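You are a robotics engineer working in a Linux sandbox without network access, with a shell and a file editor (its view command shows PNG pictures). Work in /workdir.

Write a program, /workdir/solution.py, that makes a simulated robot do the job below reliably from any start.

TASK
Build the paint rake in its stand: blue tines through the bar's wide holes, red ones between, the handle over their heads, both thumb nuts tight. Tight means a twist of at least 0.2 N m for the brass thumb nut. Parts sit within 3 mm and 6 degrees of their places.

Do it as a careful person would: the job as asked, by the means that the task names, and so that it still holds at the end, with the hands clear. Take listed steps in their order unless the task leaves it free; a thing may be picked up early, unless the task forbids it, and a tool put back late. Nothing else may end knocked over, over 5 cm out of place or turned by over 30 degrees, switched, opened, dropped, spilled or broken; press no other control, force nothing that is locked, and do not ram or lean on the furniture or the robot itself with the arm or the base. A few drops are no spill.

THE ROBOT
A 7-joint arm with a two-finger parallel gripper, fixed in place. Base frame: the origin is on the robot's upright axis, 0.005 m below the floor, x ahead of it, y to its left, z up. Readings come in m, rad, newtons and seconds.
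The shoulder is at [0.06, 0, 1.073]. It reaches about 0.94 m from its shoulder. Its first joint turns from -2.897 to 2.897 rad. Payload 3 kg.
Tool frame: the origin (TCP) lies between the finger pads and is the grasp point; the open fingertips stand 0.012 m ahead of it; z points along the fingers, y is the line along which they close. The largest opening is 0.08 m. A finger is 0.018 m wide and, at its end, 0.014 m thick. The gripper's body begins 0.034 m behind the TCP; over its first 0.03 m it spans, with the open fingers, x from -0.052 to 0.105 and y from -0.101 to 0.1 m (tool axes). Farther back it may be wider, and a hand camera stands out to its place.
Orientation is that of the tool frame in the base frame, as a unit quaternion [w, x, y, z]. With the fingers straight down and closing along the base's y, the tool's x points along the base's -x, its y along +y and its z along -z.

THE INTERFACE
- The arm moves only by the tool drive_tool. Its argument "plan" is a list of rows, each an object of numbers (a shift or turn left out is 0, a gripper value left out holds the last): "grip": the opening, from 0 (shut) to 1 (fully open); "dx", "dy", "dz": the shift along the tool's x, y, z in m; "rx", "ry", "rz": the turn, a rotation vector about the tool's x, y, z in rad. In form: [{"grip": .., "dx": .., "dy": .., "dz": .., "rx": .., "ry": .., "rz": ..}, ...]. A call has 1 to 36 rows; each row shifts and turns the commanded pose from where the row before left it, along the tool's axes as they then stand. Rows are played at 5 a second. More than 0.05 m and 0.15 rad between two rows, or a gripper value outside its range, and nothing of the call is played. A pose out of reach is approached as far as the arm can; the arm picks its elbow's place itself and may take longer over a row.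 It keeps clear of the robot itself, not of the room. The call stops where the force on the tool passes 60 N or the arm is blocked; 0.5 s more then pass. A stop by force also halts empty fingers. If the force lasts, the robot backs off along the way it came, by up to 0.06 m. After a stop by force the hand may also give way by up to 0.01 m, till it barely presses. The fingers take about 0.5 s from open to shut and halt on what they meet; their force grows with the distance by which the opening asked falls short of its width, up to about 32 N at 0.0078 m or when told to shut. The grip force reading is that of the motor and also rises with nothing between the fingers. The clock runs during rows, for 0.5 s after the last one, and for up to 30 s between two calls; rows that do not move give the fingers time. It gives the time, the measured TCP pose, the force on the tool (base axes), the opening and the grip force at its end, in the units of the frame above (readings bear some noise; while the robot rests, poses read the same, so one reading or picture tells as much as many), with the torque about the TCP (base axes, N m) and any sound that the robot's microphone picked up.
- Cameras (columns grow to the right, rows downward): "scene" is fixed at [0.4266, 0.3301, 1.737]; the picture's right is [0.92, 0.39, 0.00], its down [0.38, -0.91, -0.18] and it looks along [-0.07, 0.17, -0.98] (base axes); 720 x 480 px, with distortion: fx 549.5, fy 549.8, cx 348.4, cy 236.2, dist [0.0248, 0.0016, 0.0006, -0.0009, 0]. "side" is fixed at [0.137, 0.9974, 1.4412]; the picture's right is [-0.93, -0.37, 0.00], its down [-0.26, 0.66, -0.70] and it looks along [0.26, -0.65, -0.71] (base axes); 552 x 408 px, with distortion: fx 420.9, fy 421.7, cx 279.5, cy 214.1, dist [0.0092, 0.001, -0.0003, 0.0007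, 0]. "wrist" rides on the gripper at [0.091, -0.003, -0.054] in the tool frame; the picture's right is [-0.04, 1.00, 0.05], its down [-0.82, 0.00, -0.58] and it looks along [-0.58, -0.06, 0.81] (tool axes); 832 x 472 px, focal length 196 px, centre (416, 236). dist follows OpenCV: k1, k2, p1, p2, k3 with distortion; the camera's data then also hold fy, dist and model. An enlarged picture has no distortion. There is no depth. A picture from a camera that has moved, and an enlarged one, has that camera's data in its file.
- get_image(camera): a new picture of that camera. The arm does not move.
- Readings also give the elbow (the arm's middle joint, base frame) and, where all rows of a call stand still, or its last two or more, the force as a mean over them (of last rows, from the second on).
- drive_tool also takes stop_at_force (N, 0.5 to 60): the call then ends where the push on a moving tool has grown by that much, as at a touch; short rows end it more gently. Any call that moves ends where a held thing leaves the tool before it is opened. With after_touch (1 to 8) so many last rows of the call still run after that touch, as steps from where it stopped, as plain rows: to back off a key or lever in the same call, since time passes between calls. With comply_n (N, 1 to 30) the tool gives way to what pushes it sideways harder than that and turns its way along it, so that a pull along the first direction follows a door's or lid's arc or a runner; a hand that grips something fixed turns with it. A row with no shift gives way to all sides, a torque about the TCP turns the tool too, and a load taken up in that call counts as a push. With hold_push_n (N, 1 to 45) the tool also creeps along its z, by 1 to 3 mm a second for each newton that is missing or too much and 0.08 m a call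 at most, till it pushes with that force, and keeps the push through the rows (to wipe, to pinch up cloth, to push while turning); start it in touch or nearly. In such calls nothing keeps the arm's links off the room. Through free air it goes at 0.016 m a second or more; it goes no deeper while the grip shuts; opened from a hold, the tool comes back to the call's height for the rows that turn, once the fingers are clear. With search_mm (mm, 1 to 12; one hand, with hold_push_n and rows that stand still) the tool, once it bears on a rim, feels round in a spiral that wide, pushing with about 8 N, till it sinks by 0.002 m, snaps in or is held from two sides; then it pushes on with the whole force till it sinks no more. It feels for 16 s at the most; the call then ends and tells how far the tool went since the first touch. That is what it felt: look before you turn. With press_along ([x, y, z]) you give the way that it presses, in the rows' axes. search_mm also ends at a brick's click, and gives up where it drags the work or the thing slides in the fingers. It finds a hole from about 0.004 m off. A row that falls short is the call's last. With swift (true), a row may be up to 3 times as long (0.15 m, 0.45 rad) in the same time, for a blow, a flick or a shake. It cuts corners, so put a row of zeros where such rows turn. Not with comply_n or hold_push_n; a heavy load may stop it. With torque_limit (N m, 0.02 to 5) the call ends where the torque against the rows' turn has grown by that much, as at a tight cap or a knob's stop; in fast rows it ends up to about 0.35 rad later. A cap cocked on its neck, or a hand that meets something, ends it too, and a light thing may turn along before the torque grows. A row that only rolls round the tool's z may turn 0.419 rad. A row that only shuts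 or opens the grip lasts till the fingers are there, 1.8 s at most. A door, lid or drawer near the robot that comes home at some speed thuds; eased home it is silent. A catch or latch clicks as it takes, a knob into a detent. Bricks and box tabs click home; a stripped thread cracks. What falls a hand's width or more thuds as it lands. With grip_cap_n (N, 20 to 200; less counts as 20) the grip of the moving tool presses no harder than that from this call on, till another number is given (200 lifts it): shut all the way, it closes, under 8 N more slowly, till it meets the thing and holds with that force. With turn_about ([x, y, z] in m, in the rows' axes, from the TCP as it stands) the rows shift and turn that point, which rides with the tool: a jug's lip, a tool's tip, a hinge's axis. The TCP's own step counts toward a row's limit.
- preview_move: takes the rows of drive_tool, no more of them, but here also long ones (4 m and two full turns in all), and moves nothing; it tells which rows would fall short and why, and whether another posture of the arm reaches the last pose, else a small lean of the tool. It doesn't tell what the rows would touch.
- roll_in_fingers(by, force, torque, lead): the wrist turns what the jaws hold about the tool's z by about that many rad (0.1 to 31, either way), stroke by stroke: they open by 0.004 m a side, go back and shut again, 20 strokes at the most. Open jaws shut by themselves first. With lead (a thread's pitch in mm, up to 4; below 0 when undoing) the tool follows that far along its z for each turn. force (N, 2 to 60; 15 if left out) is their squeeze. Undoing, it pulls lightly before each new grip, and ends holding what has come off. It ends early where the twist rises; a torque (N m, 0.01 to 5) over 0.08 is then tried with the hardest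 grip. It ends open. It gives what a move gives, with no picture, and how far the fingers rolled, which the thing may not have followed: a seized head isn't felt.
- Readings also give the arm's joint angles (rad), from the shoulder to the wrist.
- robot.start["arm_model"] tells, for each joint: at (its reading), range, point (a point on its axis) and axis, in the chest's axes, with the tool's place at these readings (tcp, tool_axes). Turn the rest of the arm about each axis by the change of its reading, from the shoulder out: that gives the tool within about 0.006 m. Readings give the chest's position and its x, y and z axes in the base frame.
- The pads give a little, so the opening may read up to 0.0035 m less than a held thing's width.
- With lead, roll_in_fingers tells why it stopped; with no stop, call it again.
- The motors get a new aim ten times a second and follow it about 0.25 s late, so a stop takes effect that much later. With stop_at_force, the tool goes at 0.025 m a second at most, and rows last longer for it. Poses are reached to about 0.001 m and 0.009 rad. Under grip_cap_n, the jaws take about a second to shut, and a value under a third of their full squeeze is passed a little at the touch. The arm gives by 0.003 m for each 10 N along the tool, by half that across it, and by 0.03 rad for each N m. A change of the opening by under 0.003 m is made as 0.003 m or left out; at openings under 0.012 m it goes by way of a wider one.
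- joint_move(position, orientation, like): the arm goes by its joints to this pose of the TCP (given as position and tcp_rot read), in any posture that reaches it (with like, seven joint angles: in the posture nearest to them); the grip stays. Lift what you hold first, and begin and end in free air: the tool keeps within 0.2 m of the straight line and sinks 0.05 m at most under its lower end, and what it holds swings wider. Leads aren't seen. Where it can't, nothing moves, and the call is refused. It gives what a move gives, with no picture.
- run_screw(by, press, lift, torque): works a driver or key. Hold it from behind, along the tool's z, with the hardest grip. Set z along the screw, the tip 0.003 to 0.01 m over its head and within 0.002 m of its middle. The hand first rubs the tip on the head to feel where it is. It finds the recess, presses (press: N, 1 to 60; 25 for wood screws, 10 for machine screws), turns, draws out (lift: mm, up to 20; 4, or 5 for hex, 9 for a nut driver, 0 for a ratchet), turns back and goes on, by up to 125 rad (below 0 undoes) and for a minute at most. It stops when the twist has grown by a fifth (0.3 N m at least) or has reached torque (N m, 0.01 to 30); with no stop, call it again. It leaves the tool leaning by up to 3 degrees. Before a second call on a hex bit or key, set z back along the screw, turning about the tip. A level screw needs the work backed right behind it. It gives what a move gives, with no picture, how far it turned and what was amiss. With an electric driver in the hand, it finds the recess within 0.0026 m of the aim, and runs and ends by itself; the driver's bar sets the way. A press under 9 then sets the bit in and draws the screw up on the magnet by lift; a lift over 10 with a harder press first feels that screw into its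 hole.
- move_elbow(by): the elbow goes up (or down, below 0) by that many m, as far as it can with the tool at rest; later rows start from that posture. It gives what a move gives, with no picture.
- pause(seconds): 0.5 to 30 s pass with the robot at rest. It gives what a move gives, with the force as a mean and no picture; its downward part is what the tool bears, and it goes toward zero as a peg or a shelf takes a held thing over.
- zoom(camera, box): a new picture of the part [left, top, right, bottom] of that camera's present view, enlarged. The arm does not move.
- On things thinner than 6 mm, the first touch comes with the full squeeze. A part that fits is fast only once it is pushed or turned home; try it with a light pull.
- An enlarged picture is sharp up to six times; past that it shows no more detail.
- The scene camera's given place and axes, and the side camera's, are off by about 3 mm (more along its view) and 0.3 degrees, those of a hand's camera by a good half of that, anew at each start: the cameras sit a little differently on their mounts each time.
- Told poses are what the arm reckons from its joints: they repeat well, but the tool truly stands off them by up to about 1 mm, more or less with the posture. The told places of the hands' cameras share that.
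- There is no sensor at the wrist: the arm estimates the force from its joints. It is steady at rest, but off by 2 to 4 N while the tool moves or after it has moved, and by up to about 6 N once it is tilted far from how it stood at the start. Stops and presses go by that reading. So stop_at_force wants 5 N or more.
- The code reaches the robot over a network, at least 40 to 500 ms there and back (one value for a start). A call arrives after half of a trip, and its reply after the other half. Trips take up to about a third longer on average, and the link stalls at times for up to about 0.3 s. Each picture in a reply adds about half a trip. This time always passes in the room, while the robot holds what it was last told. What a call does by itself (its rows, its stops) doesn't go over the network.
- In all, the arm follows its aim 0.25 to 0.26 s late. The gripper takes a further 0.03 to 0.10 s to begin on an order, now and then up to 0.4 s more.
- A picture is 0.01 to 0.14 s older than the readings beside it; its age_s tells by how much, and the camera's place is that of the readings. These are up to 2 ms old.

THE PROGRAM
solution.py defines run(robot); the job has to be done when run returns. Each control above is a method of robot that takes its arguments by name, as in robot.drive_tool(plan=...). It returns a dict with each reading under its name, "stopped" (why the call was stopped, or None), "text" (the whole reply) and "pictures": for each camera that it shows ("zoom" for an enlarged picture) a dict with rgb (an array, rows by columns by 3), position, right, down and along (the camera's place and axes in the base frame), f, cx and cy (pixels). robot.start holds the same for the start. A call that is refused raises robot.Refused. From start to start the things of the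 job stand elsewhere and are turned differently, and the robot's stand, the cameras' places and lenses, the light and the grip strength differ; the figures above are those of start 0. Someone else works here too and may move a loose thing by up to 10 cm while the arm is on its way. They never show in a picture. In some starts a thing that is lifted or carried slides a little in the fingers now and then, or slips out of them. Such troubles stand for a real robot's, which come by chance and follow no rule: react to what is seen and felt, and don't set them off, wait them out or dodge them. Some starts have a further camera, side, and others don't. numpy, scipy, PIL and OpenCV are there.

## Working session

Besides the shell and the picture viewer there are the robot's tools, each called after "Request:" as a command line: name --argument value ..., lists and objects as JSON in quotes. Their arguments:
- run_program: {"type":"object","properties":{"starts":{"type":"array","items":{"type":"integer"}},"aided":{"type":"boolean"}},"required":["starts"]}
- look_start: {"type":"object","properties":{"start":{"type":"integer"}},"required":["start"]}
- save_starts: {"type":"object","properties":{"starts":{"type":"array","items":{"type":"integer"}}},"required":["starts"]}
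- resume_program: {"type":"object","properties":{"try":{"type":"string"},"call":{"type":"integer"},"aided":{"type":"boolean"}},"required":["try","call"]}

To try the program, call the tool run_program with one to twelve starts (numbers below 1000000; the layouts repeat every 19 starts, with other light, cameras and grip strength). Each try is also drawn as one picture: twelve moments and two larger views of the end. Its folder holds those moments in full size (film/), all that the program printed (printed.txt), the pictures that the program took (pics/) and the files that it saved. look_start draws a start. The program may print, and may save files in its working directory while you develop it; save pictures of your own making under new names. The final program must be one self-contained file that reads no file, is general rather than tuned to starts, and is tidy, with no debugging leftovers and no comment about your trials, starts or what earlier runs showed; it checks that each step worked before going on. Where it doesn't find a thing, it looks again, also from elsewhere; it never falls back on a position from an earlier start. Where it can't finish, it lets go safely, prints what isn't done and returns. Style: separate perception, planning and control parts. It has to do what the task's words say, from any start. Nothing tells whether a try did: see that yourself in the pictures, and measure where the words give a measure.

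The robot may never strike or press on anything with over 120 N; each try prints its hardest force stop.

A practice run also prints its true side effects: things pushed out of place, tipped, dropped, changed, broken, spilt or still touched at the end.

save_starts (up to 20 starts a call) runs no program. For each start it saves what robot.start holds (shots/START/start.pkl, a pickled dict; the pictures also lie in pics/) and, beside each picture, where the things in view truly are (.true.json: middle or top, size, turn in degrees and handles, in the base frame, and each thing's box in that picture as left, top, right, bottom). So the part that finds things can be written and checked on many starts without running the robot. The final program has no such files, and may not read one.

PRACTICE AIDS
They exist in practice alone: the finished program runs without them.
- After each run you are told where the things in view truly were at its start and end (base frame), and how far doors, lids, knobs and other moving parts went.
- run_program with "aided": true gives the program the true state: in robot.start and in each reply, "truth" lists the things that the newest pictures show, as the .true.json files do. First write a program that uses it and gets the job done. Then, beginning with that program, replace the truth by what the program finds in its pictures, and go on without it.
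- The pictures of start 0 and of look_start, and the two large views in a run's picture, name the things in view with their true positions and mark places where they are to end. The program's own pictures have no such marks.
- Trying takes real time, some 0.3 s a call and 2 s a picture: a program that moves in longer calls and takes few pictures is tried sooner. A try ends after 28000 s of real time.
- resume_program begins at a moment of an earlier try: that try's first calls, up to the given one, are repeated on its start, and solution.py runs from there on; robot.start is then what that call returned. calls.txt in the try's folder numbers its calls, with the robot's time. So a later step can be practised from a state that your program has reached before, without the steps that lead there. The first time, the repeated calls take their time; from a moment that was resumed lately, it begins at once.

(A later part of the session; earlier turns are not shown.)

Request:
run_program --starts '[6,7,8,9]' --aided true

```text
start 6: the program ran to its end; ended at 465 s after 232 calls; force stops 0; side effects: none; picture: runs/018_start6/film.png
truly, at the start (base frame, m): grey rake stand middle [0.484, 0.583, 0.853], turned -35.0 degrees; rake bar middle [0.393, 0.496, 0.844], turned -48.0 degrees; broad blue tine middle [0.247, 0.664, 0.855], turned 100.0 degrees; fine red tine middle [0.225, 0.699, 0.855], turned -11.0 degrees; fine red tine middle [0.269, 0.63, 0.855], turned 125.0 degrees; fine red tine middle [0.285, 0.688, 0.855], turned -31.0 degrees; fine red tine middle [0.307, 0.654, 0.855], turned 56.0 degrees; broad blue tine middle [0.263, 0.723, 0.855], turned 122.0 degrees; rake handle middle [0.632, 0.295, 0.839], turned -46.0 degrees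; brass thumb nut middle [0.671, 0.483, 0.825], turned -155.0 degrees; brass thumb nut middle [0.595, 0.409, 0.825], turned 134.0 degrees; tine block middle [0.266, 0.676, 0.845], turned -58.0 degrees
truly, at the end (base frame, m): grey rake stand middle [0.484, 0.583, 0.853], turned -35.0 degrees; rake bar middle [0.484, 0.583, 0.905], turned -35.0 degrees; broad blue tine middle [0.425, 0.624, 0.876], turned -37.0 degrees; fine red tine middle [0.225, 0.699, 0.855], turned -11.0 degrees; fine red tine middle [0.448, 0.608, 0.876], turned -21.0 degrees; fine red tine middle [0.285, 0.688, 0.855], turned -31.0 degrees; fine red tine middle [0.532, 0.73, 0.827], turned -121.0 degrees; broad blue tine middle [0.263, 0.723, 0.855], turned 122.0 degrees; rake handle middle [0.632, 0.295, 0.839], turned -46.0 degrees; brass thumb nut middle [0.671, 0.483, 0.825], turned -155.0 degrees; brass thumb nut middle [0.595, 0.409, 0.825], turned 134.0 degrees; rubber dabber middle [0.57, 0.745, 0.862], turned -21.0 degrees; teaspoon middle [0.461, 0.778, 0.829], turned -17.0 degrees; fork middle [0.49, 0.807, 0.832], turned -21.0 degrees; white-tipped stir stick middle [0.701, 0.645, 0.884], turned 125.0 degrees; tool tray middle [0.515, 0.82, 0.826], turned -21.0 degrees
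tine 1 (blue): a move was cut short (TEST DROP)
tine 2 (red): a move was cut short (TEST DROP)
tine 3 (red): a move was cut short (TEST DROP)
tine 3 (red): something is in the fingers' way
tine 3 (red): something is in the fingers' way
tine 3 (red): something is in the fingers' way
tine 3 (red): something is in the fingers' way
tine 3 (red): something is in the fingers' way
Not done: tine 3 (red), tine 4 (red), tine 5 (red), tine 6 (blue)

start 7: the program ran to its end; ended at 590 s after 331 calls; force stops 0; side effects: none; picture: runs/018_start7/film.png
truly, at the start (base frame, m): grey rake stand middle [0.483, 0.457, 0.83], turned -41.0 degrees; rake bar middle [0.44, 0.333, 0.822], turned -50.0 degrees; broad blue tine middle [0.292, 0.595, 0.832], turned -162.0 degrees; fine red tine middle [0.272, 0.632, 0.832], turned -160.0 degrees; fine red tine middle [0.312, 0.558, 0.832], turned -96.0 degrees; fine red tine middle [0.332, 0.617, 0.832], turned 64.0 degrees; fine red tine middle [0.352, 0.58, 0.832], turned 41.0 degrees; broad blue tine middle [0.312, 0.654, 0.832], turned -64.0 degrees; rake handle middle [0.668, 0.153, 0.818], turned -45.0 degrees; brass thumb nut middle [0.688, 0.382, 0.804], turned -98.0 degrees; brass thumb nut middle [0.669, 0.26, 0.804], turned -107.0 degrees; tine block middle [0.312, 0.606, 0.823], turned -62.0 degrees
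truly, at the end (base frame, m): grey rake stand middle [0.483, 0.457, 0.83], turned -41.0 degrees; rake bar middle [0.489, 0.267, 0.826], turned -90.0 degrees; broad blue tine middle [0.292, 0.595, 0.832], turned -162.0 degrees; fine red tine middle [0.272, 0.632, 0.832], turned -160.0 degrees; fine red tine middle [0.312, 0.558, 0.832], turned -96.0 degrees; fine red tine middle [0.332, 0.617, 0.832], turned 64.0 degrees; fine red tine middle [0.352, 0.58, 0.832], turned 41.0 degrees; broad blue tine middle [0.312, 0.654, 0.832], turned -64.0 degrees; rake handle middle [0.668, 0.153, 0.818], turned -45.0 degrees; brass thumb nut middle [0.688, 0.382, 0.804], turned -98.0 degrees; brass thumb nut middle [0.669, 0.26, 0.804], turned -107.0 degrees; rubber dabber middle [0.543, 0.603, 0.84], turned -55.0 degrees; brush pot middle [0.847, 0.228, 0.858], turned 6.0 degrees; white-tipped stir stick middle [0.797, 0.487, 0.869], turned 142.0 degrees; white paint cup middle [0.812, 0.476, 0.847], turned -58.0 degrees; tine block middle [0.312, 0.606, 0.823], turned -62.0 degrees
the bar in the stand: the part does not go down on its seat
the bar in the stand: the stand was not found
the bar in the stand: the stand was not found
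the bar in the stand: the stand was not found
the bar in the stand: the part does not go down on its seat
the bar in the stand: the stand was not found
Not done: the bar in the stand, tine 1 (blue), tine 2 (red), tine 3 (red), tine 4 (red), tine 5 (red), tine 6 (blue)

start 8: the program ran to its end; ended at 342 s after 165 calls; force stops 3, the hardest at 76 N; side effects: none; picture: runs/018_start8/film.png
truly, at the start (base frame, m): grey rake stand middle [0.427, 0.474, 0.916], turned -41.0 degrees; rake bar middle [0.322, 0.437, 0.906], turned -38.0 degrees; broad blue tine middle [0.217, 0.642, 0.918], turned -174.0 degrees; fine red tine middle [0.186, 0.673, 0.918], turned -135.0 degrees; fine red tine middle [0.247, 0.611, 0.918], turned -47.0 degrees; fine red tine middle [0.251, 0.676, 0.918], turned 35.0 degrees; fine red tine middle [0.282, 0.645, 0.918], turned -119.0 degrees; broad blue tine middle [0.22, 0.707, 0.918], turned 135.0 degrees; rake handle middle [0.581, 0.17, 0.901], turned -41.0 degrees; brass thumb nut middle [0.603, 0.422, 0.886], turned -22.0 degrees; brass thumb nut middle [0.62, 0.286, 0.886], turned -39.0 degrees; tine block middle [0.234, 0.659, 0.907], turned -45.0 degrees; rubber dabber middle [0.441, 0.684, 0.928], turned -37.0 degrees; teaspoon middle [0.333, 0.755, 0.89], turned -33.0 degrees; fork middle [0.373, 0.774, 0.893], turned -37.0 degrees; tool tray middle [0.403, 0.781, 0.886], turned -37.0 degrees
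truly, at the end (base frame, m): grey rake stand middle [0.431, 0.479, 0.916], turned -43.0 degrees; rake bar middle [0.431, 0.48, 0.972], turned -43.0 degrees; broad blue tine middle [0.375, 0.532, 0.941], turned 146.0 degrees; fine red tine middle [0.184, 0.679, 0.918], turned -136.0 degrees; fine red tine middle [0.279, 0.552, 0.883], turned 12.0 degrees; fine red tine middle [0.25, 0.679, 0.918], turned 34.0 degrees; fine red tine middle [0.28, 0.648, 0.918], turned -120.0 degrees; broad blue tine middle [0.219, 0.711, 0.918], turned 134.0 degrees; rake handle middle [0.581, 0.17, 0.901], turned -41.0 degrees; brass thumb nut middle [0.603, 0.422, 0.886], turned -22.0 degrees; brass thumb nut middle [0.62, 0.286, 0.886], turned -39.0 degrees; tine block middle [0.232, 0.664, 0.907], turned -47.0 degrees; rubber dabber middle [0.441, 0.684, 0.928], turned -37.0 degrees; teaspoon middle [0.333, 0.755, 0.89], turned -33.0 degrees; fork middle [0.373, 0.774, 0.893], turned -37.0 degrees; tool tray middle [0.403, 0.781, 0.886], turned -37.0 degrees
tine 1 (blue): a move was cut short (TEST DROP)
tine 2 (red): a move was cut short (TEST DROP)
tine 2 (red): a move was cut short (stopped in row 21: the force on the tool passed its limit at 71 N (the readings are from after the stop); the commanded pose is now the measured one)
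tine 2 (red): a move was cut short (stopped in row 22: the force on the tool passed its limit at 76 N (the readings are from after the stop); the commanded pose is now the measured one)
tine 2 (red): a move was cut short (stopped in row 23: the force on the tool passed its limit at 72 N (the readings are from after the stop); the commanded pose is now the measured one)
tine 2 (red): something is in the fingers' way
tine 2 (red): something is in the fingers' way
Not done: tine 2 (red), tine 3 (red), tine 4 (red), tine 5 (red), tine 6 (blue)

start 9: the program ran to its end; ended at 281 s after 188 calls; force stops 0; side effects: none; picture: runs/018_start9/film.png
truly, at the start (base frame, m): grey rake stand middle [0.376, 0.548, 0.789], turned 129.0 degrees; rake bar middle [0.214, 0.505, 0.781], turned -30.0 degrees; broad blue tine middle [0.139, 0.71, 0.791], turned -39.0 degrees; fine red tine middle [0.113, 0.745, 0.791], turned 41.0 degrees; fine red tine middle [0.165, 0.674, 0.791], turned -84.0 degrees; fine red tine middle [0.178, 0.738, 0.791], turned 155.0 degrees; fine red tine middle [0.204, 0.703, 0.791], turned -61.0 degrees; broad blue tine middle [0.152, 0.774, 0.791], turned 83.0 degrees; rake handle middle [0.591, 0.282, 0.777], turned -21.0 degrees; brass thumb nut middle [0.567, 0.419, 0.764], turned 64.0 degrees; brass thumb nut middle [0.624, 0.385, 0.764], turned 12.0 degrees; tine block middle [0.159, 0.724, 0.782], turned -54.0 degrees
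truly, at the end (base frame, m): grey rake stand middle [0.376, 0.548, 0.789], turned 129.0 degrees; rake bar middle [0.375, 0.547, 0.836], turned -51.0 degrees; broad blue tine middle [0.327, 0.606, 0.81], turned -81.0 degrees; fine red tine middle [0.385, 0.535, 0.81], turned 128.0 degrees; fine red tine middle [0.347, 0.583, 0.81], turned -137.0 degrees; fine red tine middle [0.178, 0.739, 0.791], turned 155.0 degrees; fine red tine middle [0.366, 0.559, 0.81], turned -50.0 degrees; broad blue tine middle [0.152, 0.774, 0.791], turned 83.0 degrees; rake handle middle [0.591, 0.282, 0.777], turned -21.0 degrees; brass thumb nut middle [0.567, 0.419, 0.764], turned 64.0 degrees; brass thumb nut middle [0.624, 0.385, 0.764], turned 12.0 degrees; white-tipped stir stick middle [0.55, 0.65, 0.83], turned 146.0 degrees; rubber dabber middle [0.378, 0.761, 0.798], turned -41.0 degrees; white paint cup middle [0.566, 0.639, 0.809], turned -54.0 degrees; tine block middle [0.159, 0.725, 0.782], turned -53.0 degrees; teaspoon middle [0.27, 0.844, 0.767], turned -37.0 degrees
tine 1 (blue): a move was cut short (TEST DROP)
tine 2 (red): a move was cut short (TEST DROP)
tine 3 (red): a move was cut short (TEST DROP)
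tine 4 (red): a move was cut short (TEST DROP)
tine 5 (red): a move was cut short (None)
tine 5 (red): a move was cut short (None)
tine 5 (red): a move was cut short (None)
tine 5 (red): a move was cut short (None)
tine 5 (red): a move was cut short (None)
tine 5 (red): a move was cut short (None)
Not done: tine 5 (red), tine 6 (blue)
```

```bash
cd /workdir && wc -l src/* && cat build.sh && cat lg.sh && cat src/10_geometry* src/20_shapes*
```

```text
   87 src/10_geometry.py
  226 src/20_shapes.py
  171 src/30_fit.py
  228 src/40_detect.py
  100 src/45_measure.py
  256 src/50_planning.py
  162 src/60_control.py
  216 src/65_bench.py
  476 src/70_job.py
 1922 total
#!/bin/bash
# build.sh dev [extra files] | final
cd /workdir
if [ "$1" = final ]; then cat src/*.py | grep -vE '^\s*trace\(' > solution.py
else shift; cat src/*.py "$@" dev/tracer.py > solution.py; fi
python3 -c "import ast;ast.parse(open('/workdir/solution.py').read())"
#!/bin/bash
# lg.sh RUN [pattern] : the log without calls
f=$(ls -d /workdir/runs/${1/_/_start})/log.txt
grep -vE '^  #|^  truth|^      moved|^    settle|sighting|  scan' $f | grep -E "${2:-.}" | cut -c1-${W:-230}
"""Builds the paint rake in its stand: bar, six tines, handle, two thumb nuts.

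Perception fits solid models of the parts to the pictures, planning turns the
parts' poses into poses of the tool, and control moves the arm and checks every
step by sight and by touch.  All lengths in this file are millimetres; the class
Robot converts them.
"""
from dataclasses import dataclass, field, replace
from functools import partial
from itertools import chain, product

import cv2
import numpy as np
from scipy.fft import fft2, ifft2
from scipy.ndimage import gaussian_filter1d
from scipy.spatial import KDTree
from scipy.spatial.transform import Rotation

# =============================================================================
# Geometry
# =============================================================================

X, Y, Z = np.eye(3)


def turn(vector):
    """Rotation matrix of a rotation vector."""
    return cv2.Rodrigues(np.asarray(vector, float))[0]


def turn_vector(matrix):
    return Rotation.from_matrix(matrix).as_rotvec()


def unit(v):
    return v / np.maximum(np.linalg.norm(v, axis=-1, keepdims=True), 1e-12)


def length(v):
    return float(np.linalg.norm(v))


def heading(yaw):
    return np.array([np.cos(yaw), np.sin(yaw), 0.0])


def wrap(angle, period=2 * np.pi):
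    return (angle + period / 2) % period - period / 2


@dataclass(frozen=True)
class Pose:
    R: np.ndarray = field(default_factory=lambda: np.eye(3))
    p: np.ndarray = field(default_factory=lambda: np.zeros(3))

    def __matmul__(self, other):
        return Pose(self.R @ other.R, self.R @ other.p + self.p)

    def __call__(self, points):
        return np.asarray(points, float) @ self.R.T + self.p

    def inverse(self):
        return Pose(self.R.T, -self.R.T @ self.p)

    def shifted(self, by):
        return Pose(self.R, self.p + by)

    def at_height(self, z):
        return Pose(self.R, np.array([self.p[0], self.p[1], z]))

    def nudged(self, step):
        """Shifted by step[:3] and turned by step[3:6] in its own axes."""
        return self @ Pose(turn(step[3:6]), np.asarray(step[:3], float))

    @property
    def yaw(self):
        return float(np.arctan2(self.R[1, 0], self.R[0, 0]))

    @property
    def tilt(self):
        return float(np.arccos(np.clip(self.R[2, 2], -1, 1)))


def upright(position, yaw):
    return Pose(turn(Z * yaw), np.array(position, float))


# =============================================================================
# Perception: models of the parts
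# =============================================================================

FROM_ABOVE = 1000 * (X + Z)


class Box:
    """A solid block.  Its outline leaves out `margin` at each end of an edge."""

    def __init__(self, xs, ys, zs, weight=1.0, margin=1.5):
        self.low, self.high = np.sort(np.array([xs, ys, zs], float)).T
        self.weight = weight
        points, tangents = [], []
        for axis in range(3):
            span = self.high[axis] - self.low[axis]
            count = int(np.clip(span / 3, 2, 30))
            along = np.linspace(self.low[axis] + margin, self.high[axis] - margin, count)
            for corner in self.corners():
                if corner[axis] == self.low[axis]:
                    edge = np.tile(corner, (count, 1))
                    edge[:, axis] = along
                    points.append(edge)
                    tangents.append(np.tile(np.eye(3)[axis], (count, 1)))
        self.edges = np.vstack(points), np.vstack(tangents)

    def corners(self):
        return np.array(np.meshgrid(*zip(self.low, self.high))).reshape(3, -1).T

    def outline(self, eye):
        return self.edges

    def hides(self, points, eye):
        enter, leave = slab(points, eye - points, self.low + 0.05, self.high - 0.05)
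        return np.maximum(enter.max(1), 0) < np.minimum(leave.min(1), 1)


class Cylinder:
    """A solid upright cylinder or cone.  `rims` tells which of its ends show an edge."""

    def __init__(self, x, radii, zs, weight=1.0, rims=(0, 1)):
        self.centre, self.radii, self.zs = X * x, np.ones(2) * radii, zs
        self.weight, self.rims = weight, rims

    def ring(self, end):
        return circle(self.centre + Z * self.zs[end], self.radii[end])

    def corners(self):
        return np.vstack([self.ring(end)[0] for end in (0, 1)])

    def outline(self, eye):
        low, high = self.zs
        flare = (self.radii[1] - self.radii[0]) / (high - low)
        sight = eye - self.centre
        cosine = (self.radii[0] + flare * (sight[2] - low)) / max(length(sight[:2]), 1e-6)
        spread = np.arccos(np.clip(cosine, -1, 1))
        count = int(np.clip((high - low) / 1.5, 3, 16)) if abs(cosine) < 1 else 0
        rises = (high - low) * np.linspace(0.15, 0.85, count)
        lines = [self.ring(end) for end in self.rims]
        for angle in np.arctan2(sight[1], sight[0]) + np.array([-spread, spread]):
            spoke = heading(angle)
            foot, slope = self.centre + Z * low + self.radii[0] * spoke, Z + flare * spoke
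            lines.append((foot + np.outer(rises, slope), np.tile(slope, (count, 1))))
        return tuple(np.vstack(column) for column in zip(*lines))

    def hides(self, points, eye):
        start, ray = points - self.centre, eye - points
        a = (ray[:, :2] ** 2).sum(1) + 1e-9
        b = (start[:, :2] * ray[:, :2]).sum(1)
        c = (start[:, :2] ** 2).sum(1) - (self.radii.min() - 0.05) ** 2
        root = np.sqrt(np.maximum(b * b - a * c, 0))
        enter, leave = slab(start[:, 2], ray[:, 2], self.zs[0] + 0.05, self.zs[1] - 0.05)
        enter, leave = np.maximum(enter, (-b - root) / a), np.minimum(leave, (-b + root) / a)
        return np.maximum(enter, 0) < np.minimum(leave, 1)


class Ring:
    """A round edge, such as the rim of a hole, in a face that looks up (side 1) or down (side -1)."""

    def __init__(self, x, radius, z, weight=1.5, side=1):
        self.points, self.tangents = circle(np.array([x, 0, z], float), radius)
        self.weight, self.side = weight, side

    def corners(self):
        return self.points

    def outline(self, eye):
        facing = self.side * (eye[2] - self.points[:, 2]) > 0
        return self.points[facing], self.tangents[facing]

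    def hides(self, points, eye):
        return np.zeros(len(points), bool)


def slab(start, ray, low, high):
    """Where rays enter and leave the space between two planes."""
    ray = np.where(np.abs(ray) < 1e-9, 1e-9, ray)
    first, second = (low - start) / ray, (high - start) / ray
    return np.minimum(first, second), np.maximum(first, second)


def circle(centre, radius):
    angles = np.linspace(0, 2 * np.pi, int(np.clip(5 * radius, 16, 48)), endpoint=False)
    spokes = np.column_stack([np.cos(angles), np.sin(angles), 0 * angles])
    return centre + radius * spokes, np.cross(Z, spokes)


# The kit's proportions.  Its true size, across and in height, is measured.
HOLE_XS = (-70, -42, -14, 14, 42, 70)
STUD_XS = (-100, 100)
BAR_WIDTH, BAR_TOP, STUD_TOP = 30, 14, 48
FOOT_TOP, SEAT, STAND_TOP = 8, 55, 64
GRIP_WIDTH, PLATE_TOP, GRIP_TOP = 18, 8, 40
HEAD_RADIUS, HEAD_TOP, SHAFT = 6.5, 12, 44
NUT_RADIUS, NUT_TOP, COLLAR = 12.8, 14, 2.8
HANDLE_SEAT, NUT_SEAT = (0, 0, BAR_TOP + HEAD_TOP), BAR_TOP + HEAD_TOP + PLATE_TOP
BLOCK_TOP = 50
BLOCK_SEATS = [(x, y, BLOCK_TOP) for x in (-40, 0, 40) for y in (-22, 22)]
SHAFT_RADII = {"red": 2, "blue": 4}


def tine_colour(x):
    """Blue tines go through the bar's wide holes."""
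    return "blue" if abs(x) == max(HOLE_XS) else "red"


def stud_shape(x, foot, weight):
    return [Cylinder(x, 3, (foot, STUD_TOP - 3), weight, rims=()),
            Cylinder(x, (3, 1.9), (STUD_TOP - 3, STUD_TOP), weight / 2, rims=(1,))]


def tine_shape(radius):
    return HEAD + [Cylinder(0, radius, (6 - SHAFT, 0), rims=()),
                   Cylinder(0, (0.3 * radius, radius), (-SHAFT, 6 - SHAFT), 2, rims=(0,))]


HEAD = [Cylinder(0, HEAD_RADIUS, (0, HEAD_TOP - 1.2)), Ring(0, 5.6, HEAD_TOP, 0.6)]
STAND = [Box((-130.7, 130.7), (-34.8, 34.8), (0, FOOT_TOP), margin=3)] + [
    solid for end in (-1, 1) for solid in (
        Box((end * 95, end * 126.5), (-21, 21), (FOOT_TOP, SEAT)),
        Box((end * 121, end * 126.5), (-21, 21), (SEAT, STAND_TOP)),
        Box((end * 95, end * 121), (-21, -17.6), (SEAT, STAND_TOP)),
        Box((end * 95, end * 121), (17.6, 21), (SEAT, STAND_TOP)))]

SHAPES = {
    "bar": [Box((-120, 120), (-15, 15), (0, BAR_TOP))]
    + [solid for x in STUD_XS for solid in stud_shape(x, BAR_TOP, 0.5)]
    + [Ring(x, SHAFT_RADII[tine_colour(x)] + 0.35, BAR_TOP) for x in HOLE_XS],
    "handle": [Box((-120, 120), (-15, 15), (0, PLATE_TOP)),
               Box((-50, 50), (-9, 9), (PLATE_TOP, GRIP_TOP), weight=0.01, margin=8)]
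    + [Ring(x, 3.75, PLATE_TOP) for x in STUD_XS],
    "stand": STAND,
    "loaded stand": STAND + [Box((-120, 120), (-15, 15), (SEAT, SEAT + BAR_TOP))],
    "block": [Box((-57.5, 57.5), (-40, 40), (0, BLOCK_TOP))],
    "nut": [Cylinder(0, NUT_RADIUS, (COLLAR + 1, NUT_TOP - 1), 0.2), Cylinder(0, 9.1, (0, COLLAR + 1), 0.2, rims=()),
            Ring(0, 12, NUT_TOP, 1), Ring(0, 3.3, NUT_TOP),
            Ring(0, 12, COLLAR, 0.7, -1), Ring(0, 9.1, 0, 0.7, -1), Ring(0, 4.1, 0, 1, -1)],
    "stud": stud_shape(0, NUT_SEAT, 1),
    "head": HEAD,
    **{colour: tine_shape(radius) for colour, radius in SHAFT_RADII.items()},
}


@dataclass(frozen=True)
class Part:
    """A model at a pose.  `support` is the share of its outline that the pictures show."""
    shape: list
    pose: Pose
    scale: np.ndarray
    support: float = 0.0

    def at(self, points):
        return self.pose(np.asarray(points, float) * self.scale)

    def local(self, points):
        return self.pose.inverse()(points) / self.scale

    def corners(self):
        return self.at(np.vstack([solid.corners() for solid in self.shape]))

    @property
    def middle(self):
        corners = self.corners()
        return (corners.min(0) + corners.max(0)) / 2

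    @property
    def foot(self):
        return self.corners()[:, 2].min()

    def hull(self):
        """Points all along the part's edges."""
        return np.vstack([self.corners()] + [self.at(solid.outline(FROM_ABOVE)[0]) for solid in self.shape])

    def carrying(self, kind, point):
        """A part of another kind as it would sit at a point of this one."""
        return Part(SHAPES[kind], Pose(self.pose.R, self.at(point)), self.scale)

    def hides(self, points, eye):
        points, eye = self.local(points), self.local(eye)
        return np.any([solid.hides(points, eye) for solid in self.shape], axis=0)

    def placed(self, pose):
        return replace(self, pose=pose)

    def standing_on(self, z):
        return self.placed(self.pose.shifted(Z * (z - self.foot)))

    def nudged(self, step):
        """step: a shift, a turn, and the growth across and in height."""
        return replace(self, pose=self.pose.nudged(step), scale=self.scale * (1 + step[[6, 6, 7]]))


FINGERTIP = 12


def hand_model(tool, opening):
    """The palm, the box on its back and the fingers."""
    half = opening / 2
    shape = [Box((-20, 20), (-101, 101), (-60, -34)), Box((-27, 27), (-101, 101), (-150, -60)),
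             Box((-52, -20), (-16, 16), (-150, -43))]
    for side in (-1, 1):
        for inner, outer, zs in ((0, 14, (-5, FINGERTIP)), (9, 20, (-14, -5)), (12, 26, (-34, -14))):
            shape.append(Box((-10, 10), (side * (half + inner), side * (half + outer)), zs))
    return Part(shape, tool, np.ones(3))
```

```bash
cd /workdir && cat src/70_job*
```

```text
# =============================================================================
# Control: the job
# =============================================================================

ATTEMPTS = 6
TWIST_ASKED, TWIST_AIMED = 0.2, 0.33    # N m
THREAD_LEAD = 1.0 / (2 * np.pi)         # mm for each radian


class Job:
    def __init__(self, robot):
        self.robot = robot
        self.bench = Bench(robot)
        self.troubles = (Failure, robot.api.Refused, ValueError)
        self.load = None        # the kind of part in the fingers
        self.grip = None        # its pose in the tool's frame
        self.again = False      # whether the present step has gone wrong before

    def steps(self):
        return ([("finding the parts", self.bench.survey), ("the bar in the stand", self.seat_bar)]
                + [(f"tine {number} ({tine_colour(x)})", partial(self.set_tine, x))
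                   for number, x in enumerate(HOLE_XS[::-1], 1)]
                + [("the handle", self.lay_handle),
                   ("the first nut", partial(self.start_nut, STUD_XS[0], 0.7)),
                   ("the second nut", partial(self.start_nut, STUD_XS[1], 0.4)),
                   ("tightening the nuts", self.tighten_nuts), ("the last check", self.centre_rake)])

    def work(self, steps):
        """Does the steps in order.  Returns those that are not done."""
        for index, (name, step) in enumerate(steps):
            trace('STEP', name, self)
            for attempt in range(ATTEMPTS):
                self.again = attempt > 0
                try:
                    step()
                    break
                except self.troubles as trouble:
                    print(f"{name}: {trouble}")
                    trace('TROUBLE', name, trouble)
                    self.back_off()
                    trace('AGAIN', name, self)
            else:
                return steps[index:]
        return []

    def back_off(self):
        """Draws the hand up out of the work, and notes where a part was lost."""
        robot, bench = self.robot, self.bench
        robot.play([robot.aim] * 6)
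        if self.load and not robot.holds:
            lost = self.held(robot.pose)
            bench.note(self.load, lost.placed(upright(lost.pose.p, lost.pose.yaw)).standing_on(bench.table))
            self.load = None
        elif robot.holds and not self.load:
            self.release()
        robot.play(path(robot.aim, robot.aim.at_height(max(self.level(), robot.aim.p[2])), 15))

    def withdraw(self):
        """Puts down what the hand still holds and takes it well clear of the work."""
        try:
            if self.load:
                self.set_down()
        except self.troubles:
            self.robot.feel(self.robot.aim.at_height(self.bench.table), stride=4)
            self.release()
        clear = self.robot.aim.at_height(max(self.bench.table + 260, self.robot.aim.p[2]))
        self.robot.play(path(self.robot.aim, clear, 25))

    # ---- handling ----------------------------------------------------------

    def held(self, tool):
        return Part(SHAPES[self.load], tool @ self.grip, self.bench.scale)

    def level(self, *goals):
        """The height at which the hand and its load clear the work, turned as now or as at the goals."""
        hangs = [FINGERTIP]
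        for tool in (self.robot.aim, *goals):
            hangs.append(tool.p[2] - tool(CAMERA.corners())[:, 2].min())
            hangs.append(tool.p[2] - self.held(tool).foot - 10 * (self.load != "nut") if self.load else 0)
        return self.bench.level(max(hangs))

    def go(self, goal, opening=None):
        self.robot.travel(goal, self.level(goal), opening)

    def pick(self, kind, part, options):
        """Takes a part by the best of some grasps, after a last look at it."""
        robot, bench = self.robot, self.bench
        grasp, opening = best_option(options, bench.obstacles(part))
        if stretch(grasp) > FULL_REACH + 2:
            self.rake_in(part)
            raise Failure("the part was out of reach and has been drawn nearer")
        self.go(grasp.shifted(Z * 28), opening)
        view = robot.look(part.corners())
        seen = fit([view], part, sliding(part), 3)
        trace('  last look', view, seen, seen.pose.p - part.pose.p)
        require(seen.support > 0.5 and (kind not in SHAFT_RADII or head_colour(view, seen) == kind),
                "the part is no longer where it was")
        grasp = seen.pose @ part.pose.inverse() @ grasp if kind in ("bar", "handle") else grasp.shifted(
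            (seen.middle - part.middle) * [1, 1, 0])
        above = grasp.shifted(Z * 18)
        reached = robot.play(path(robot.aim, above, 4) + path(above, grasp, 4), stop_at_force=8)
        require(reached or robot.pose.p[2] < grasp.p[2] + 2, "something is in the fingers' way")
        robot.set_jaws(0)
        width = {"bar": BAR_WIDTH, "handle": GRIP_WIDTH, "nut": 2 * NUT_RADIUS}.get(kind, 2 * HEAD_RADIUS)
        if not robot.holds or part.pose.tilt < 0.5 and abs(robot.opening - width * bench.scale[1]) > 3:
            robot.set_jaws(opening)
            raise Failure("the fingers missed the part")
        self.load, self.grip = kind, settled_grip(robot.pose, seen)
        bench.vacate(kind, seen)

    def rake_in(self, part):
        """Draws a part towards the robot under one fingertip."""
        robot = self.robot
        touch, opening = best_option(raking_options(part), self.bench.obstacles(part))
        self.go(within_reach(touch.shifted(Z * 25), FULL_REACH), opening)
        robot.feel(touch.shifted(-Z), stride=3, force=10)
        robot.drag(-60 * heading(bearing(part.pose.p)), 9)
        robot.rise(25)

    def release(self):
        self.robot.set_jaws(self.robot.opening + 12)
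        self.load = None

    def look_at_load(self, points=None):
        """Measures how the part sits in the fingers.  Returns the view and the part."""
        robot = self.robot
        require(robot.holds, "the part slipped out of the fingers")
        view = robot.look(None if points is None else np.vstack([self.held(robot.pose).corners(), points]))
        part = held_part(view, self.load, self.grip, self.bench.scale)
        trace('  in hand', view, part, self.grip.p, (view.hand.pose.inverse() @ part.pose).p, np.degrees(turn_vector((view.hand.pose.inverse() @ part.pose).R @ FINGERS_DOWN)))
        if part.support > 0.45:
            self.grip = view.hand.pose.inverse() @ part.pose
        return view, self.held(view.hand.pose)

    def set_down(self, pitch=None):
        """Puts what the hand holds on a free place of the table, well within reach."""
        robot, bench = self.robot, self.bench
        pitch = np.clip(np.arcsin(robot.aim.R[2, 0]) if pitch is None else pitch, LEAST_PITCH, MOST_PITCH)
        require(bench.spots, "no free place is known")
        options = parking_options(self.held(Pose()), pitch, robot.opening + 12, bench.spots, bench.obstacles())
        facing = facing_and_lean(robot.aim)[0]
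        goal, _ = best_option([(tool, opening, drawback + abs(facing_and_lean(tool)[0] - facing))
                               for tool, opening, drawback in options], bench.obstacles())
        self.go(goal.shifted(Z * 14))
        robot.feel(goal.shifted(-Z * 1.5), stride=2)
        require(robot.holds, "the part slipped out of the fingers")
        bench.note(self.load, self.held(robot.pose).standing_on(bench.table))
        self.release()
        robot.play([robot.aim] * 4)
        robot.rise(30, stride=10)

    def place_long_part(self, seat, headroom, find_seat):
        """Brings the bar or the handle down on its seat, which is measured from beside it."""
        robot = self.robot
        for offset in probing_offsets(0.9)[:7]:
            seat = turned_towards(seat, self.held(robot.pose).pose.yaw)
            if abs(wrist_roll(seat.pose.p, seat.pose.yaw)) > ROLL_RANGE:
                seat = turned_towards(seat, seat.pose.yaw + np.pi)
            beside = (seat.pose @ self.grip.inverse()).shifted(Z * (headroom + 15) - 55 * heading(facing_across(seat)))
            robot.travel(beside, max(beside.p[2], robot.aim.p[2] + 30 * self.again))
            seat = turned_towards(find_seat(*self.look_at_load()), seat.pose.yaw)
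            goal = (seat.pose @ self.grip.inverse()).shifted(offset)
            robot.move(goal.shifted(Z * (headroom + 15)))
            robot.settle(goal.shifted(Z * (headroom + 3)), self.grip([(-110, 0, 0), (110, 0, 0)]), 0.45)
            robot.feel(goal.shifted(-Z * 4), stride=1.5)
            trace('  down', robot.pose.p - goal.p)
            _, part = self.look_at_load()
            if np.abs((part.corners() - seat.corners())[:, 2]).max() < 3.5:
                return seat
            robot.move(robot.aim.at_height(goal.p[2] + headroom + 20), stride=10)
        raise Failure("the part does not go down on its seat")

    # ---- the bar -----------------------------------------------------------

    def seat_bar(self):
        robot, bench = self.robot, self.bench

        def find_seat(view, bar):
            stand = fit([view], bench.seen["stand"][0], LYING, 3, [bar])
            trace('  stand again', view, stand, stand.pose.p - bench.seen["stand"][0].pose.p)
            require(stand.support > 0.4, "the stand is no longer where it was")
            bench.note("stand", stand)
            return stand.carrying("bar", Z * SEAT)

        if bench.bar:
            bench.seen.update(bar=[bench.bar], stand=[bench.bar.carrying("stand", -Z * SEAT).standing_on(bench.table)])
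            bench.bar = None
        if self.again:
            bench.locate("stand", facing_along(self.held(robot.pose)) if self.load else None)
        if not self.load:
            bar = bench.locate("bar", facing_along(bench.seen["stand"][0]))
            self.pick("bar", bar, bar_grasps(bar))
        headroom = (STAND_TOP - SEAT) * bench.scale[2]
        seat = self.place_long_part(bench.seen["stand"][0].carrying("bar", Z * SEAT), headroom, find_seat)
        pull = pull_needed(seat.at([(x, 0, NUT_SEAT + FINGERTIP) for x in STUD_XS]))
        if pull.any():
            robot.feel(robot.aim.shifted(pull), stride=0.4, force=40)
        seat = self.held(robot.pose)
        self.release()
        bench.bar, bench.seen["stand"] = seat.placed(upright(seat.pose.p, seat.pose.yaw)), []
        bar = fit([bench.inspect_rake()], bench.bar, RESTING, 3)
        trace('bar seated', bar, bar.pose.p[2] - bench.table - SEAT * bench.scale[2])
        require(np.abs(bar.at([(x, 0, -SEAT) for x in STUD_XS])[:, 2] - bench.table).max() < 3.5,
                "the bar lies on the stand's rim")

    # ---- the tines ---------------------------------------------------------

    def draw_tine(self, colour):
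        """Draws a tine out of the block, which is first pulled nearer if it is out of reach."""
        robot, bench = self.robot, self.bench
        heads = {seat: bench.seen["block"][0].carrying("head", seat) for seat in BLOCK_SEATS if bench.stock[seat]}
        seats = sorted(heads, key=lambda seat: length(heads[seat].pose.p - SHOULDER))
        pull = pull_needed([head.pose.p + Z * FINGERTIP for head in heads.values()])
        if pull.any():
            self.pick(bench.stock[seats[0]], heads[seats[0]], makeshift_grasps(heads[seats[0]]))
            robot.feel(robot.aim.shifted(pull + 8 * unit(pull)), stride=0.5, force=25)
            self.release()
            raise Failure("the block was out of reach and has been drawn nearer")
        seat = next(seat for seat in seats if bench.stock[seat] == colour)
        self.pick(colour, heads[seat], upright_grasps(heads[seat], 24, bench.bar.pose.yaw))
        bench.stock[seat] = None
        self.grip = Pose(FINGERS_DOWN, self.grip.p * Z)
        robot.rise(SHAFT * bench.scale[2] + 8)

    def gather_tine(self, colour):
        """Picks up a tine that has fallen, so that the leaning hand can hold it upright."""
        for _ in range(4):
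            tine = self.bench.locate(colour)
            self.pick(colour, tine, righting_grasps(tine.carrying("head", (0, 0, 0)), 28) + makeshift_grasps(tine))
            if abs(righting_pitch(self.grip)) < 0.9 and length(self.grip(Z * HEAD_TOP / 2)) < 14:
                return
            self.set_down()
        raise Failure("the fallen tine cannot be taken by its head")

    def fetch_tine(self, x):
        bench, colour = self.bench, tine_colour(x)
        if self.again or colour not in bench.stock.values():
            bench.take_stock()
        left = list(bench.stock.values()).count(colour)
        wanted = sum(tine_colour(hole) == colour for hole in HOLE_XS if hole <= x)
        if not left or left < wanted and bench.seen.get(colour):
            self.gather_tine(colour)
        else:
            self.draw_tine(colour)

    def insert_tine(self, x):
        """Feels the tine into its hole: all the way, or half way if the hand has to lean."""
        robot, bench = self.robot, self.bench
        shaft, yaw = Z * SHAFT * bench.scale[2], bench.bar.pose.yaw
        leaning = abs(righting_pitch(self.grip)) > 0.35
        end = shaft / 2 if leaning else -Z * 1.5

        def seated(facing):
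            return upright(bench.bar.at((x, 0, BAR_TOP)), facing) @ self.grip.inverse()

        if leaning:
            options = [(seated(facing).shifted(end), 30, 0) for facing in np.radians(np.arange(0, 360, 10))]
            yaw = (best_option(options, bench.obstacles())[0] @ self.grip).yaw
        self.go(seated(yaw).shifted(shaft + Z * 12))
        for offset in [np.zeros(3)] + probing_offsets(2.0):
            view, tine = self.look_at_load(bench.bar.at([(x - 35, y, BAR_TOP) for y in (-20, 20)]))
            require(leaning or bench.track_bar(view, tine), "the stand is no longer where it was")
            goal = seated(yaw)
            robot.settle(goal.shifted(shaft + Z * 2 + offset), self.grip([-shaft]), 0.5)
            robot.feel(goal.shifted(shaft - Z * 10 + offset))
            if robot.pose.p[2] < (goal.p + shaft)[2] - 5:
                robot.feel(goal.shifted(shaft - Z * 14 + leaning * offset), stride=2, force=12)
                robot.feel(goal.shifted(end + leaning * offset), stride=3, force=12)
                trace('  tine down', robot.pose.p - goal.p)
                if leaning or robot.pose.p[2] < goal.p[2] + 15:
                    return
            robot.move(robot.aim.at_height((goal.p + shaft)[2] + 12), stride=10)
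        raise Failure("the tine does not go into its hole")

    def press_home(self, x):
        """Presses down a tine that stands high in this hole.  Tells whether one sits there afterwards."""
        robot, bench = self.robot, self.bench
        for _ in range(3):
            head = head_in_bar(bench.inspect_rake(), bench.bar, x, SHAFT - 8)
            seat = bench.bar.at((x, 0, BAR_TOP))
            if head is None or head.pose.p[2] < seat[2] + 2:
                return head is not None
            touching = tool_at(head.at(Z * HEAD_TOP) + Z * FINGERTIP, bench.bar.pose.yaw)
            self.go(touching.shifted(Z * 10), 0)
            robot.feel(touching.shifted(seat - head.pose.p - Z * 2), stride=2, force=12)
        raise Failure("the tine sticks in its hole")

    def set_tine(self, x):
        robot, bench = self.robot, self.bench
        if self.load:
            bench.inspect_rake()
        if self.load or not (self.again and self.press_home(x)):
            if not self.load:
                self.fetch_tine(x)
            self.insert_tine(x)
            self.release()
            robot.rise(30)
            seat = bench.bar.carrying("head", (x, 0, BAR_TOP))
            head = head_in_bar(robot.look(seat.corners(), 25), bench.bar, x, 0)
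            require(head and head.support > 0.7 and head.pose.p[2] < seat.pose.p[2] + 1.5 or self.press_home(x),
                    "the tine is not in its hole")
        bench.seen[tine_colour(x)] = []
        bench.fitted.append(("head", (x, 0, BAR_TOP)))

    # ---- the handle --------------------------------------------------------

    def handle_is_on(self):
        bench = self.bench
        view, seat = bench.inspect_rake(), bench.bar.carrying("handle", HANDLE_SEAT)
        handle = fit([view], seat, RESTING, 3, [bench.bar] + bench.rake("nut"))
        trace('handle seated', view, handle, seat.pose.inverse()(handle.pose.p))
        holes = [(x, 0, PLATE_TOP) for x in STUD_XS]
        return handle.support > 0.5 and np.abs(handle.at(holes) - seat.at(holes)).max() < 3

    def lay_handle(self):
        bench = self.bench

        def find_seat(view, handle):
            require(bench.track_bar(view, handle), "the stand is no longer where it was")
            return bench.bar.carrying("handle", HANDLE_SEAT)

        if ("handle", HANDLE_SEAT) in bench.fitted:
            bench.note("handle", bench.bar.carrying(*bench.fitted.pop()))
        bench.inspect_rake()
        if not self.load:
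            handle = bench.locate("handle")
            self.pick("handle", handle, handle_grasps(handle))
        headroom = (STUD_TOP - HANDLE_SEAT[2]) * bench.scale[2]
        self.place_long_part(bench.bar.carrying("handle", HANDLE_SEAT), headroom, find_seat)
        self.release()
        bench.fitted.append(("handle", HANDLE_SEAT))
        require(self.handle_is_on(), "the handle does not lie on the tines' heads")

    # ---- the nuts ----------------------------------------------------------

    def round_nut(self, gap):
        """The opening that leaves a gap on each side of a nut."""
        return 2 * (NUT_RADIUS * self.bench.scale[0] + gap)

    def fetch_nut(self, facing):
        """Takes a nut upright, after bringing it nearer or turning it collar down if need be."""
        for _ in range(6):
            nut = self.bench.locate("nut")
            fallen = nut.pose.tilt > 0.1
            options = righting_grasps(nut, self.round_nut(7)) if fallen else upright_grasps(nut, self.round_nut(7), facing)
            self.pick("nut", nut, options + makeshift_grasps(nut, (0,) if fallen else (0, -10, 10, -20, 20)))
            if abs(righting_pitch(self.grip)) < 0.05 and abs(self.grip.R[1, 2]) < 0.1:
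                self.grip = Pose(FINGERS_DOWN, self.grip.p * Z)
                return
            self.set_down(righting_pitch(self.grip))
        raise Failure("the nut cannot be taken upright")

    def slip_on_nut(self, x):
        """Lowers the nut over its stud until it meets the thread, and gives it a first turn."""
        robot, bench = self.robot, self.bench
        stud, views = bench.bar.carrying("stud", (x, 0, 0)), []
        least, most = self.arc_round(bench.bar.carrying("nut", (x, 0, NUT_SEAT)))
        facing = np.clip(facing_across(bench.bar) + 0.6, min(least + 1.5, most), most)
        for yaw in (max(facing - 1.2, least), facing):
            self.go(upright(stud.at(Z * STUD_TOP) + Z * 22, yaw) @ self.grip.inverse())
            views.append(self.look_at_load(stud.corners())[0])
        found = fit(views, stud, freedom(2, 2, 1), 2.5)
        trace('  stud', views[0], found, found.pose.p - stud.pose.p)
        trace('  stud', views[1], found)
        require(found.support > 0.4, "the stand is no longer where it was")
        for offset in probing_offsets(1.1):
            goal = upright(found.at(Z * STUD_TOP) + offset, facing) @ self.grip.inverse()
            robot.settle(goal.shifted(Z * 3), self.grip([(0, 0, 0)]), 0.35)
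            robot.feel(goal.shifted(-Z * 17))
            trace('  nut down', robot.pose.p - goal.p)
            if robot.holds and robot.pose.p[2] < goal.p[2] - 5:
                bench.bar = bench.bar.placed(bench.bar.pose.shifted((found.pose.p - stud.pose.p) * [1, 1, 0]))
                nut, self.load = self.held(robot.pose), None
                robot.run_on(min(1.5, facing - least), self.round_nut(4), 0.2)
                return self.nut_on_stud(nut.placed(upright(nut.pose.p, 0)), (0, -4, 4))
            robot.move(goal.shifted(Z * 8))
            self.look_at_load(stud.corners())
        raise Failure("the nut does not go over its stud")

    def arc_round(self, nut):
        return free_arc(nut.pose.p + Z * NUT_GRASP, self.round_nut(4), self.bench.obstacles(nut))

    def nut_on_stud(self, guess, rises=(0, -3, 3)):
        """The nut on a stud as the camera sees it from where it is, or None."""
        guesses = [guess.placed(guess.pose.shifted(Z * rise)) for rise in rises]
        view = self.robot.look(np.vstack([nut.corners() for nut in guesses]), 15)
        nut = best_fit([view], guesses, freedom(1.5, 1.5, 3), 3)
        trace('  nut on stud', view, nut, 'gap', self.bench.bar.pose.inverse()(nut.pose.p)[2] - NUT_SEAT * nut.scale[2], view.hand.pose.inverse()(nut.pose.p))
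        return nut if nut.support > 0.65 and is_brass(view, nut) else None

    def reach_nut(self, x):
        """Lowers the open fingers round the nut on a stud.  Returns the nut, or None if there is none."""
        seat = self.bench.bar.carrying("nut", (x, 0, NUT_SEAT))
        facing = np.clip(facing_across(self.bench.bar) + 1.0, *self.arc_round(seat))
        self.go(tool_at(seat.pose.p + Z * 42, facing), self.round_nut(4))
        nut = self.nut_on_stud(seat, (0, 3, 6, 9))
        if nut:
            require(self.robot.feel(tool_at(nut.pose.p + Z * NUT_GRASP, facing), stride=4, force=9),
                    "something is in the fingers' way")
        return nut

    def swing_back(self, nut, angle):
        """Turns the open fingers back round a nut for a stroke.  Returns the turn that there is room for."""
        least, most = self.arc_round(nut)
        facing = np.clip(facing_and_lean(self.robot.aim)[0], min(least + angle, most), most)
        self.robot.swing_to(tool_at(nut.pose.p + Z * NUT_GRASP, facing))
        return min(angle, facing - least)

    def start_nut(self, x, slack):
        """Runs a nut down to `slack` above the handle, which one tight nut alone would lever up."""
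        bench, nut = self.bench, None
        if self.again:
            bench.inspect_rake()
            nut = None if self.load else self.reach_nut(x)
        if not nut:
            if not self.load:
                self.fetch_nut(facing_across(bench.bar))
            nut = self.slip_on_nut(x)
        for _ in range(5):
            require(nut, "the nut is not on its stud")
            goal = bench.bar.at((x, 0, NUT_SEAT))[2] + slack
            if nut.pose.p[2] < goal + 0.3:
                bench.fitted.append(("nut", (x, 0, NUT_SEAT)))
                return
            goal = max(goal, nut.pose.p[2] - 2.9)
            for _ in range(12):
                if nut.pose.p[2] > goal + 0.1:
                    angle = self.swing_back(nut, (nut.pose.p[2] - goal) / THREAD_LEAD)
                    turned = self.robot.run_on(angle, self.round_nut(4))
                    nut = nut.placed(nut.pose.shifted(-Z * THREAD_LEAD * turned))
            nut = self.nut_on_stud(nut)
        raise Failure("the nut does not run down its thread")

    def tighten_nut(self, x):
        """Turns a nut until it resists firmly or the pads slip on it.  Returns the twist reached."""
        nut, twists, idle, turned = self.reach_nut(x), [0.0], [self.robot.moment], 0
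        while turned < 14 and max(twists) < TWIST_AIMED and sum(twist > TWIST_ASKED for twist in twists) < 2:
            require(nut, "a nut is not on its stud")
            angle = self.swing_back(nut, 1.9 if twists[-1] > TWIST_ASKED else 2.9)
            twists.append(self.robot.wind(angle, self.round_nut(4), TWIST_AIMED + 0.03, idle))
            nut, turned = self.nut_on_stud(nut), turned + max(angle, 1)
        trace('tightened', x, np.array(twists), nut)
        return max(twists)

    def tighten_nuts(self):
        """Tightens the nuts in turn, twice over, since each may settle the handle under the other."""
        if self.again:
            self.bench.inspect_rake()
        twists = [self.tighten_nut(x) for x in STUD_XS * (1 if self.again else 2)]
        require(min(twists[-2:]) > TWIST_ASKED, "a nut does not get tight")
        print("The nuts held twists of {:.2f} and {:.2f} N m.".format(*twists[-2:]))

    def centre_rake(self):
        """Checks the finished rake, and shifts it back if the twisting has pushed it aside in the stand."""
        robot, bench = self.robot, self.bench
        for _ in range(3):
            require(self.handle_is_on(), "the handle does not lie on the tines' heads")
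            offset = (bench.stand.pose.p - bench.bar.pose.p) * [1, 1, 0]
            trace('off centre', offset)
            if length(offset) < 1.2:
                return
            handle = bench.bar.carrying("handle", HANDLE_SEAT)
            grasp, opening = best_option(handle_grasps(handle), bench.obstacles(handle))
            self.go(grasp.shifted(Z * 28), opening)
            robot.feel(grasp, stride=4)
            robot.set_jaws(0)
            robot.feel(grasp.shifted(offset), stride=0.3, force=15)
            self.release()
        require(length(offset) < 3, "the rake sits askew in the stand")


def run(robot):
    job = Job(Robot(robot))
    left = job.work(job.steps())
    job.withdraw()
    print("Not done: " + ", ".join(name for name, _ in left) if left else "The rake is built and both nuts are tight.")
```

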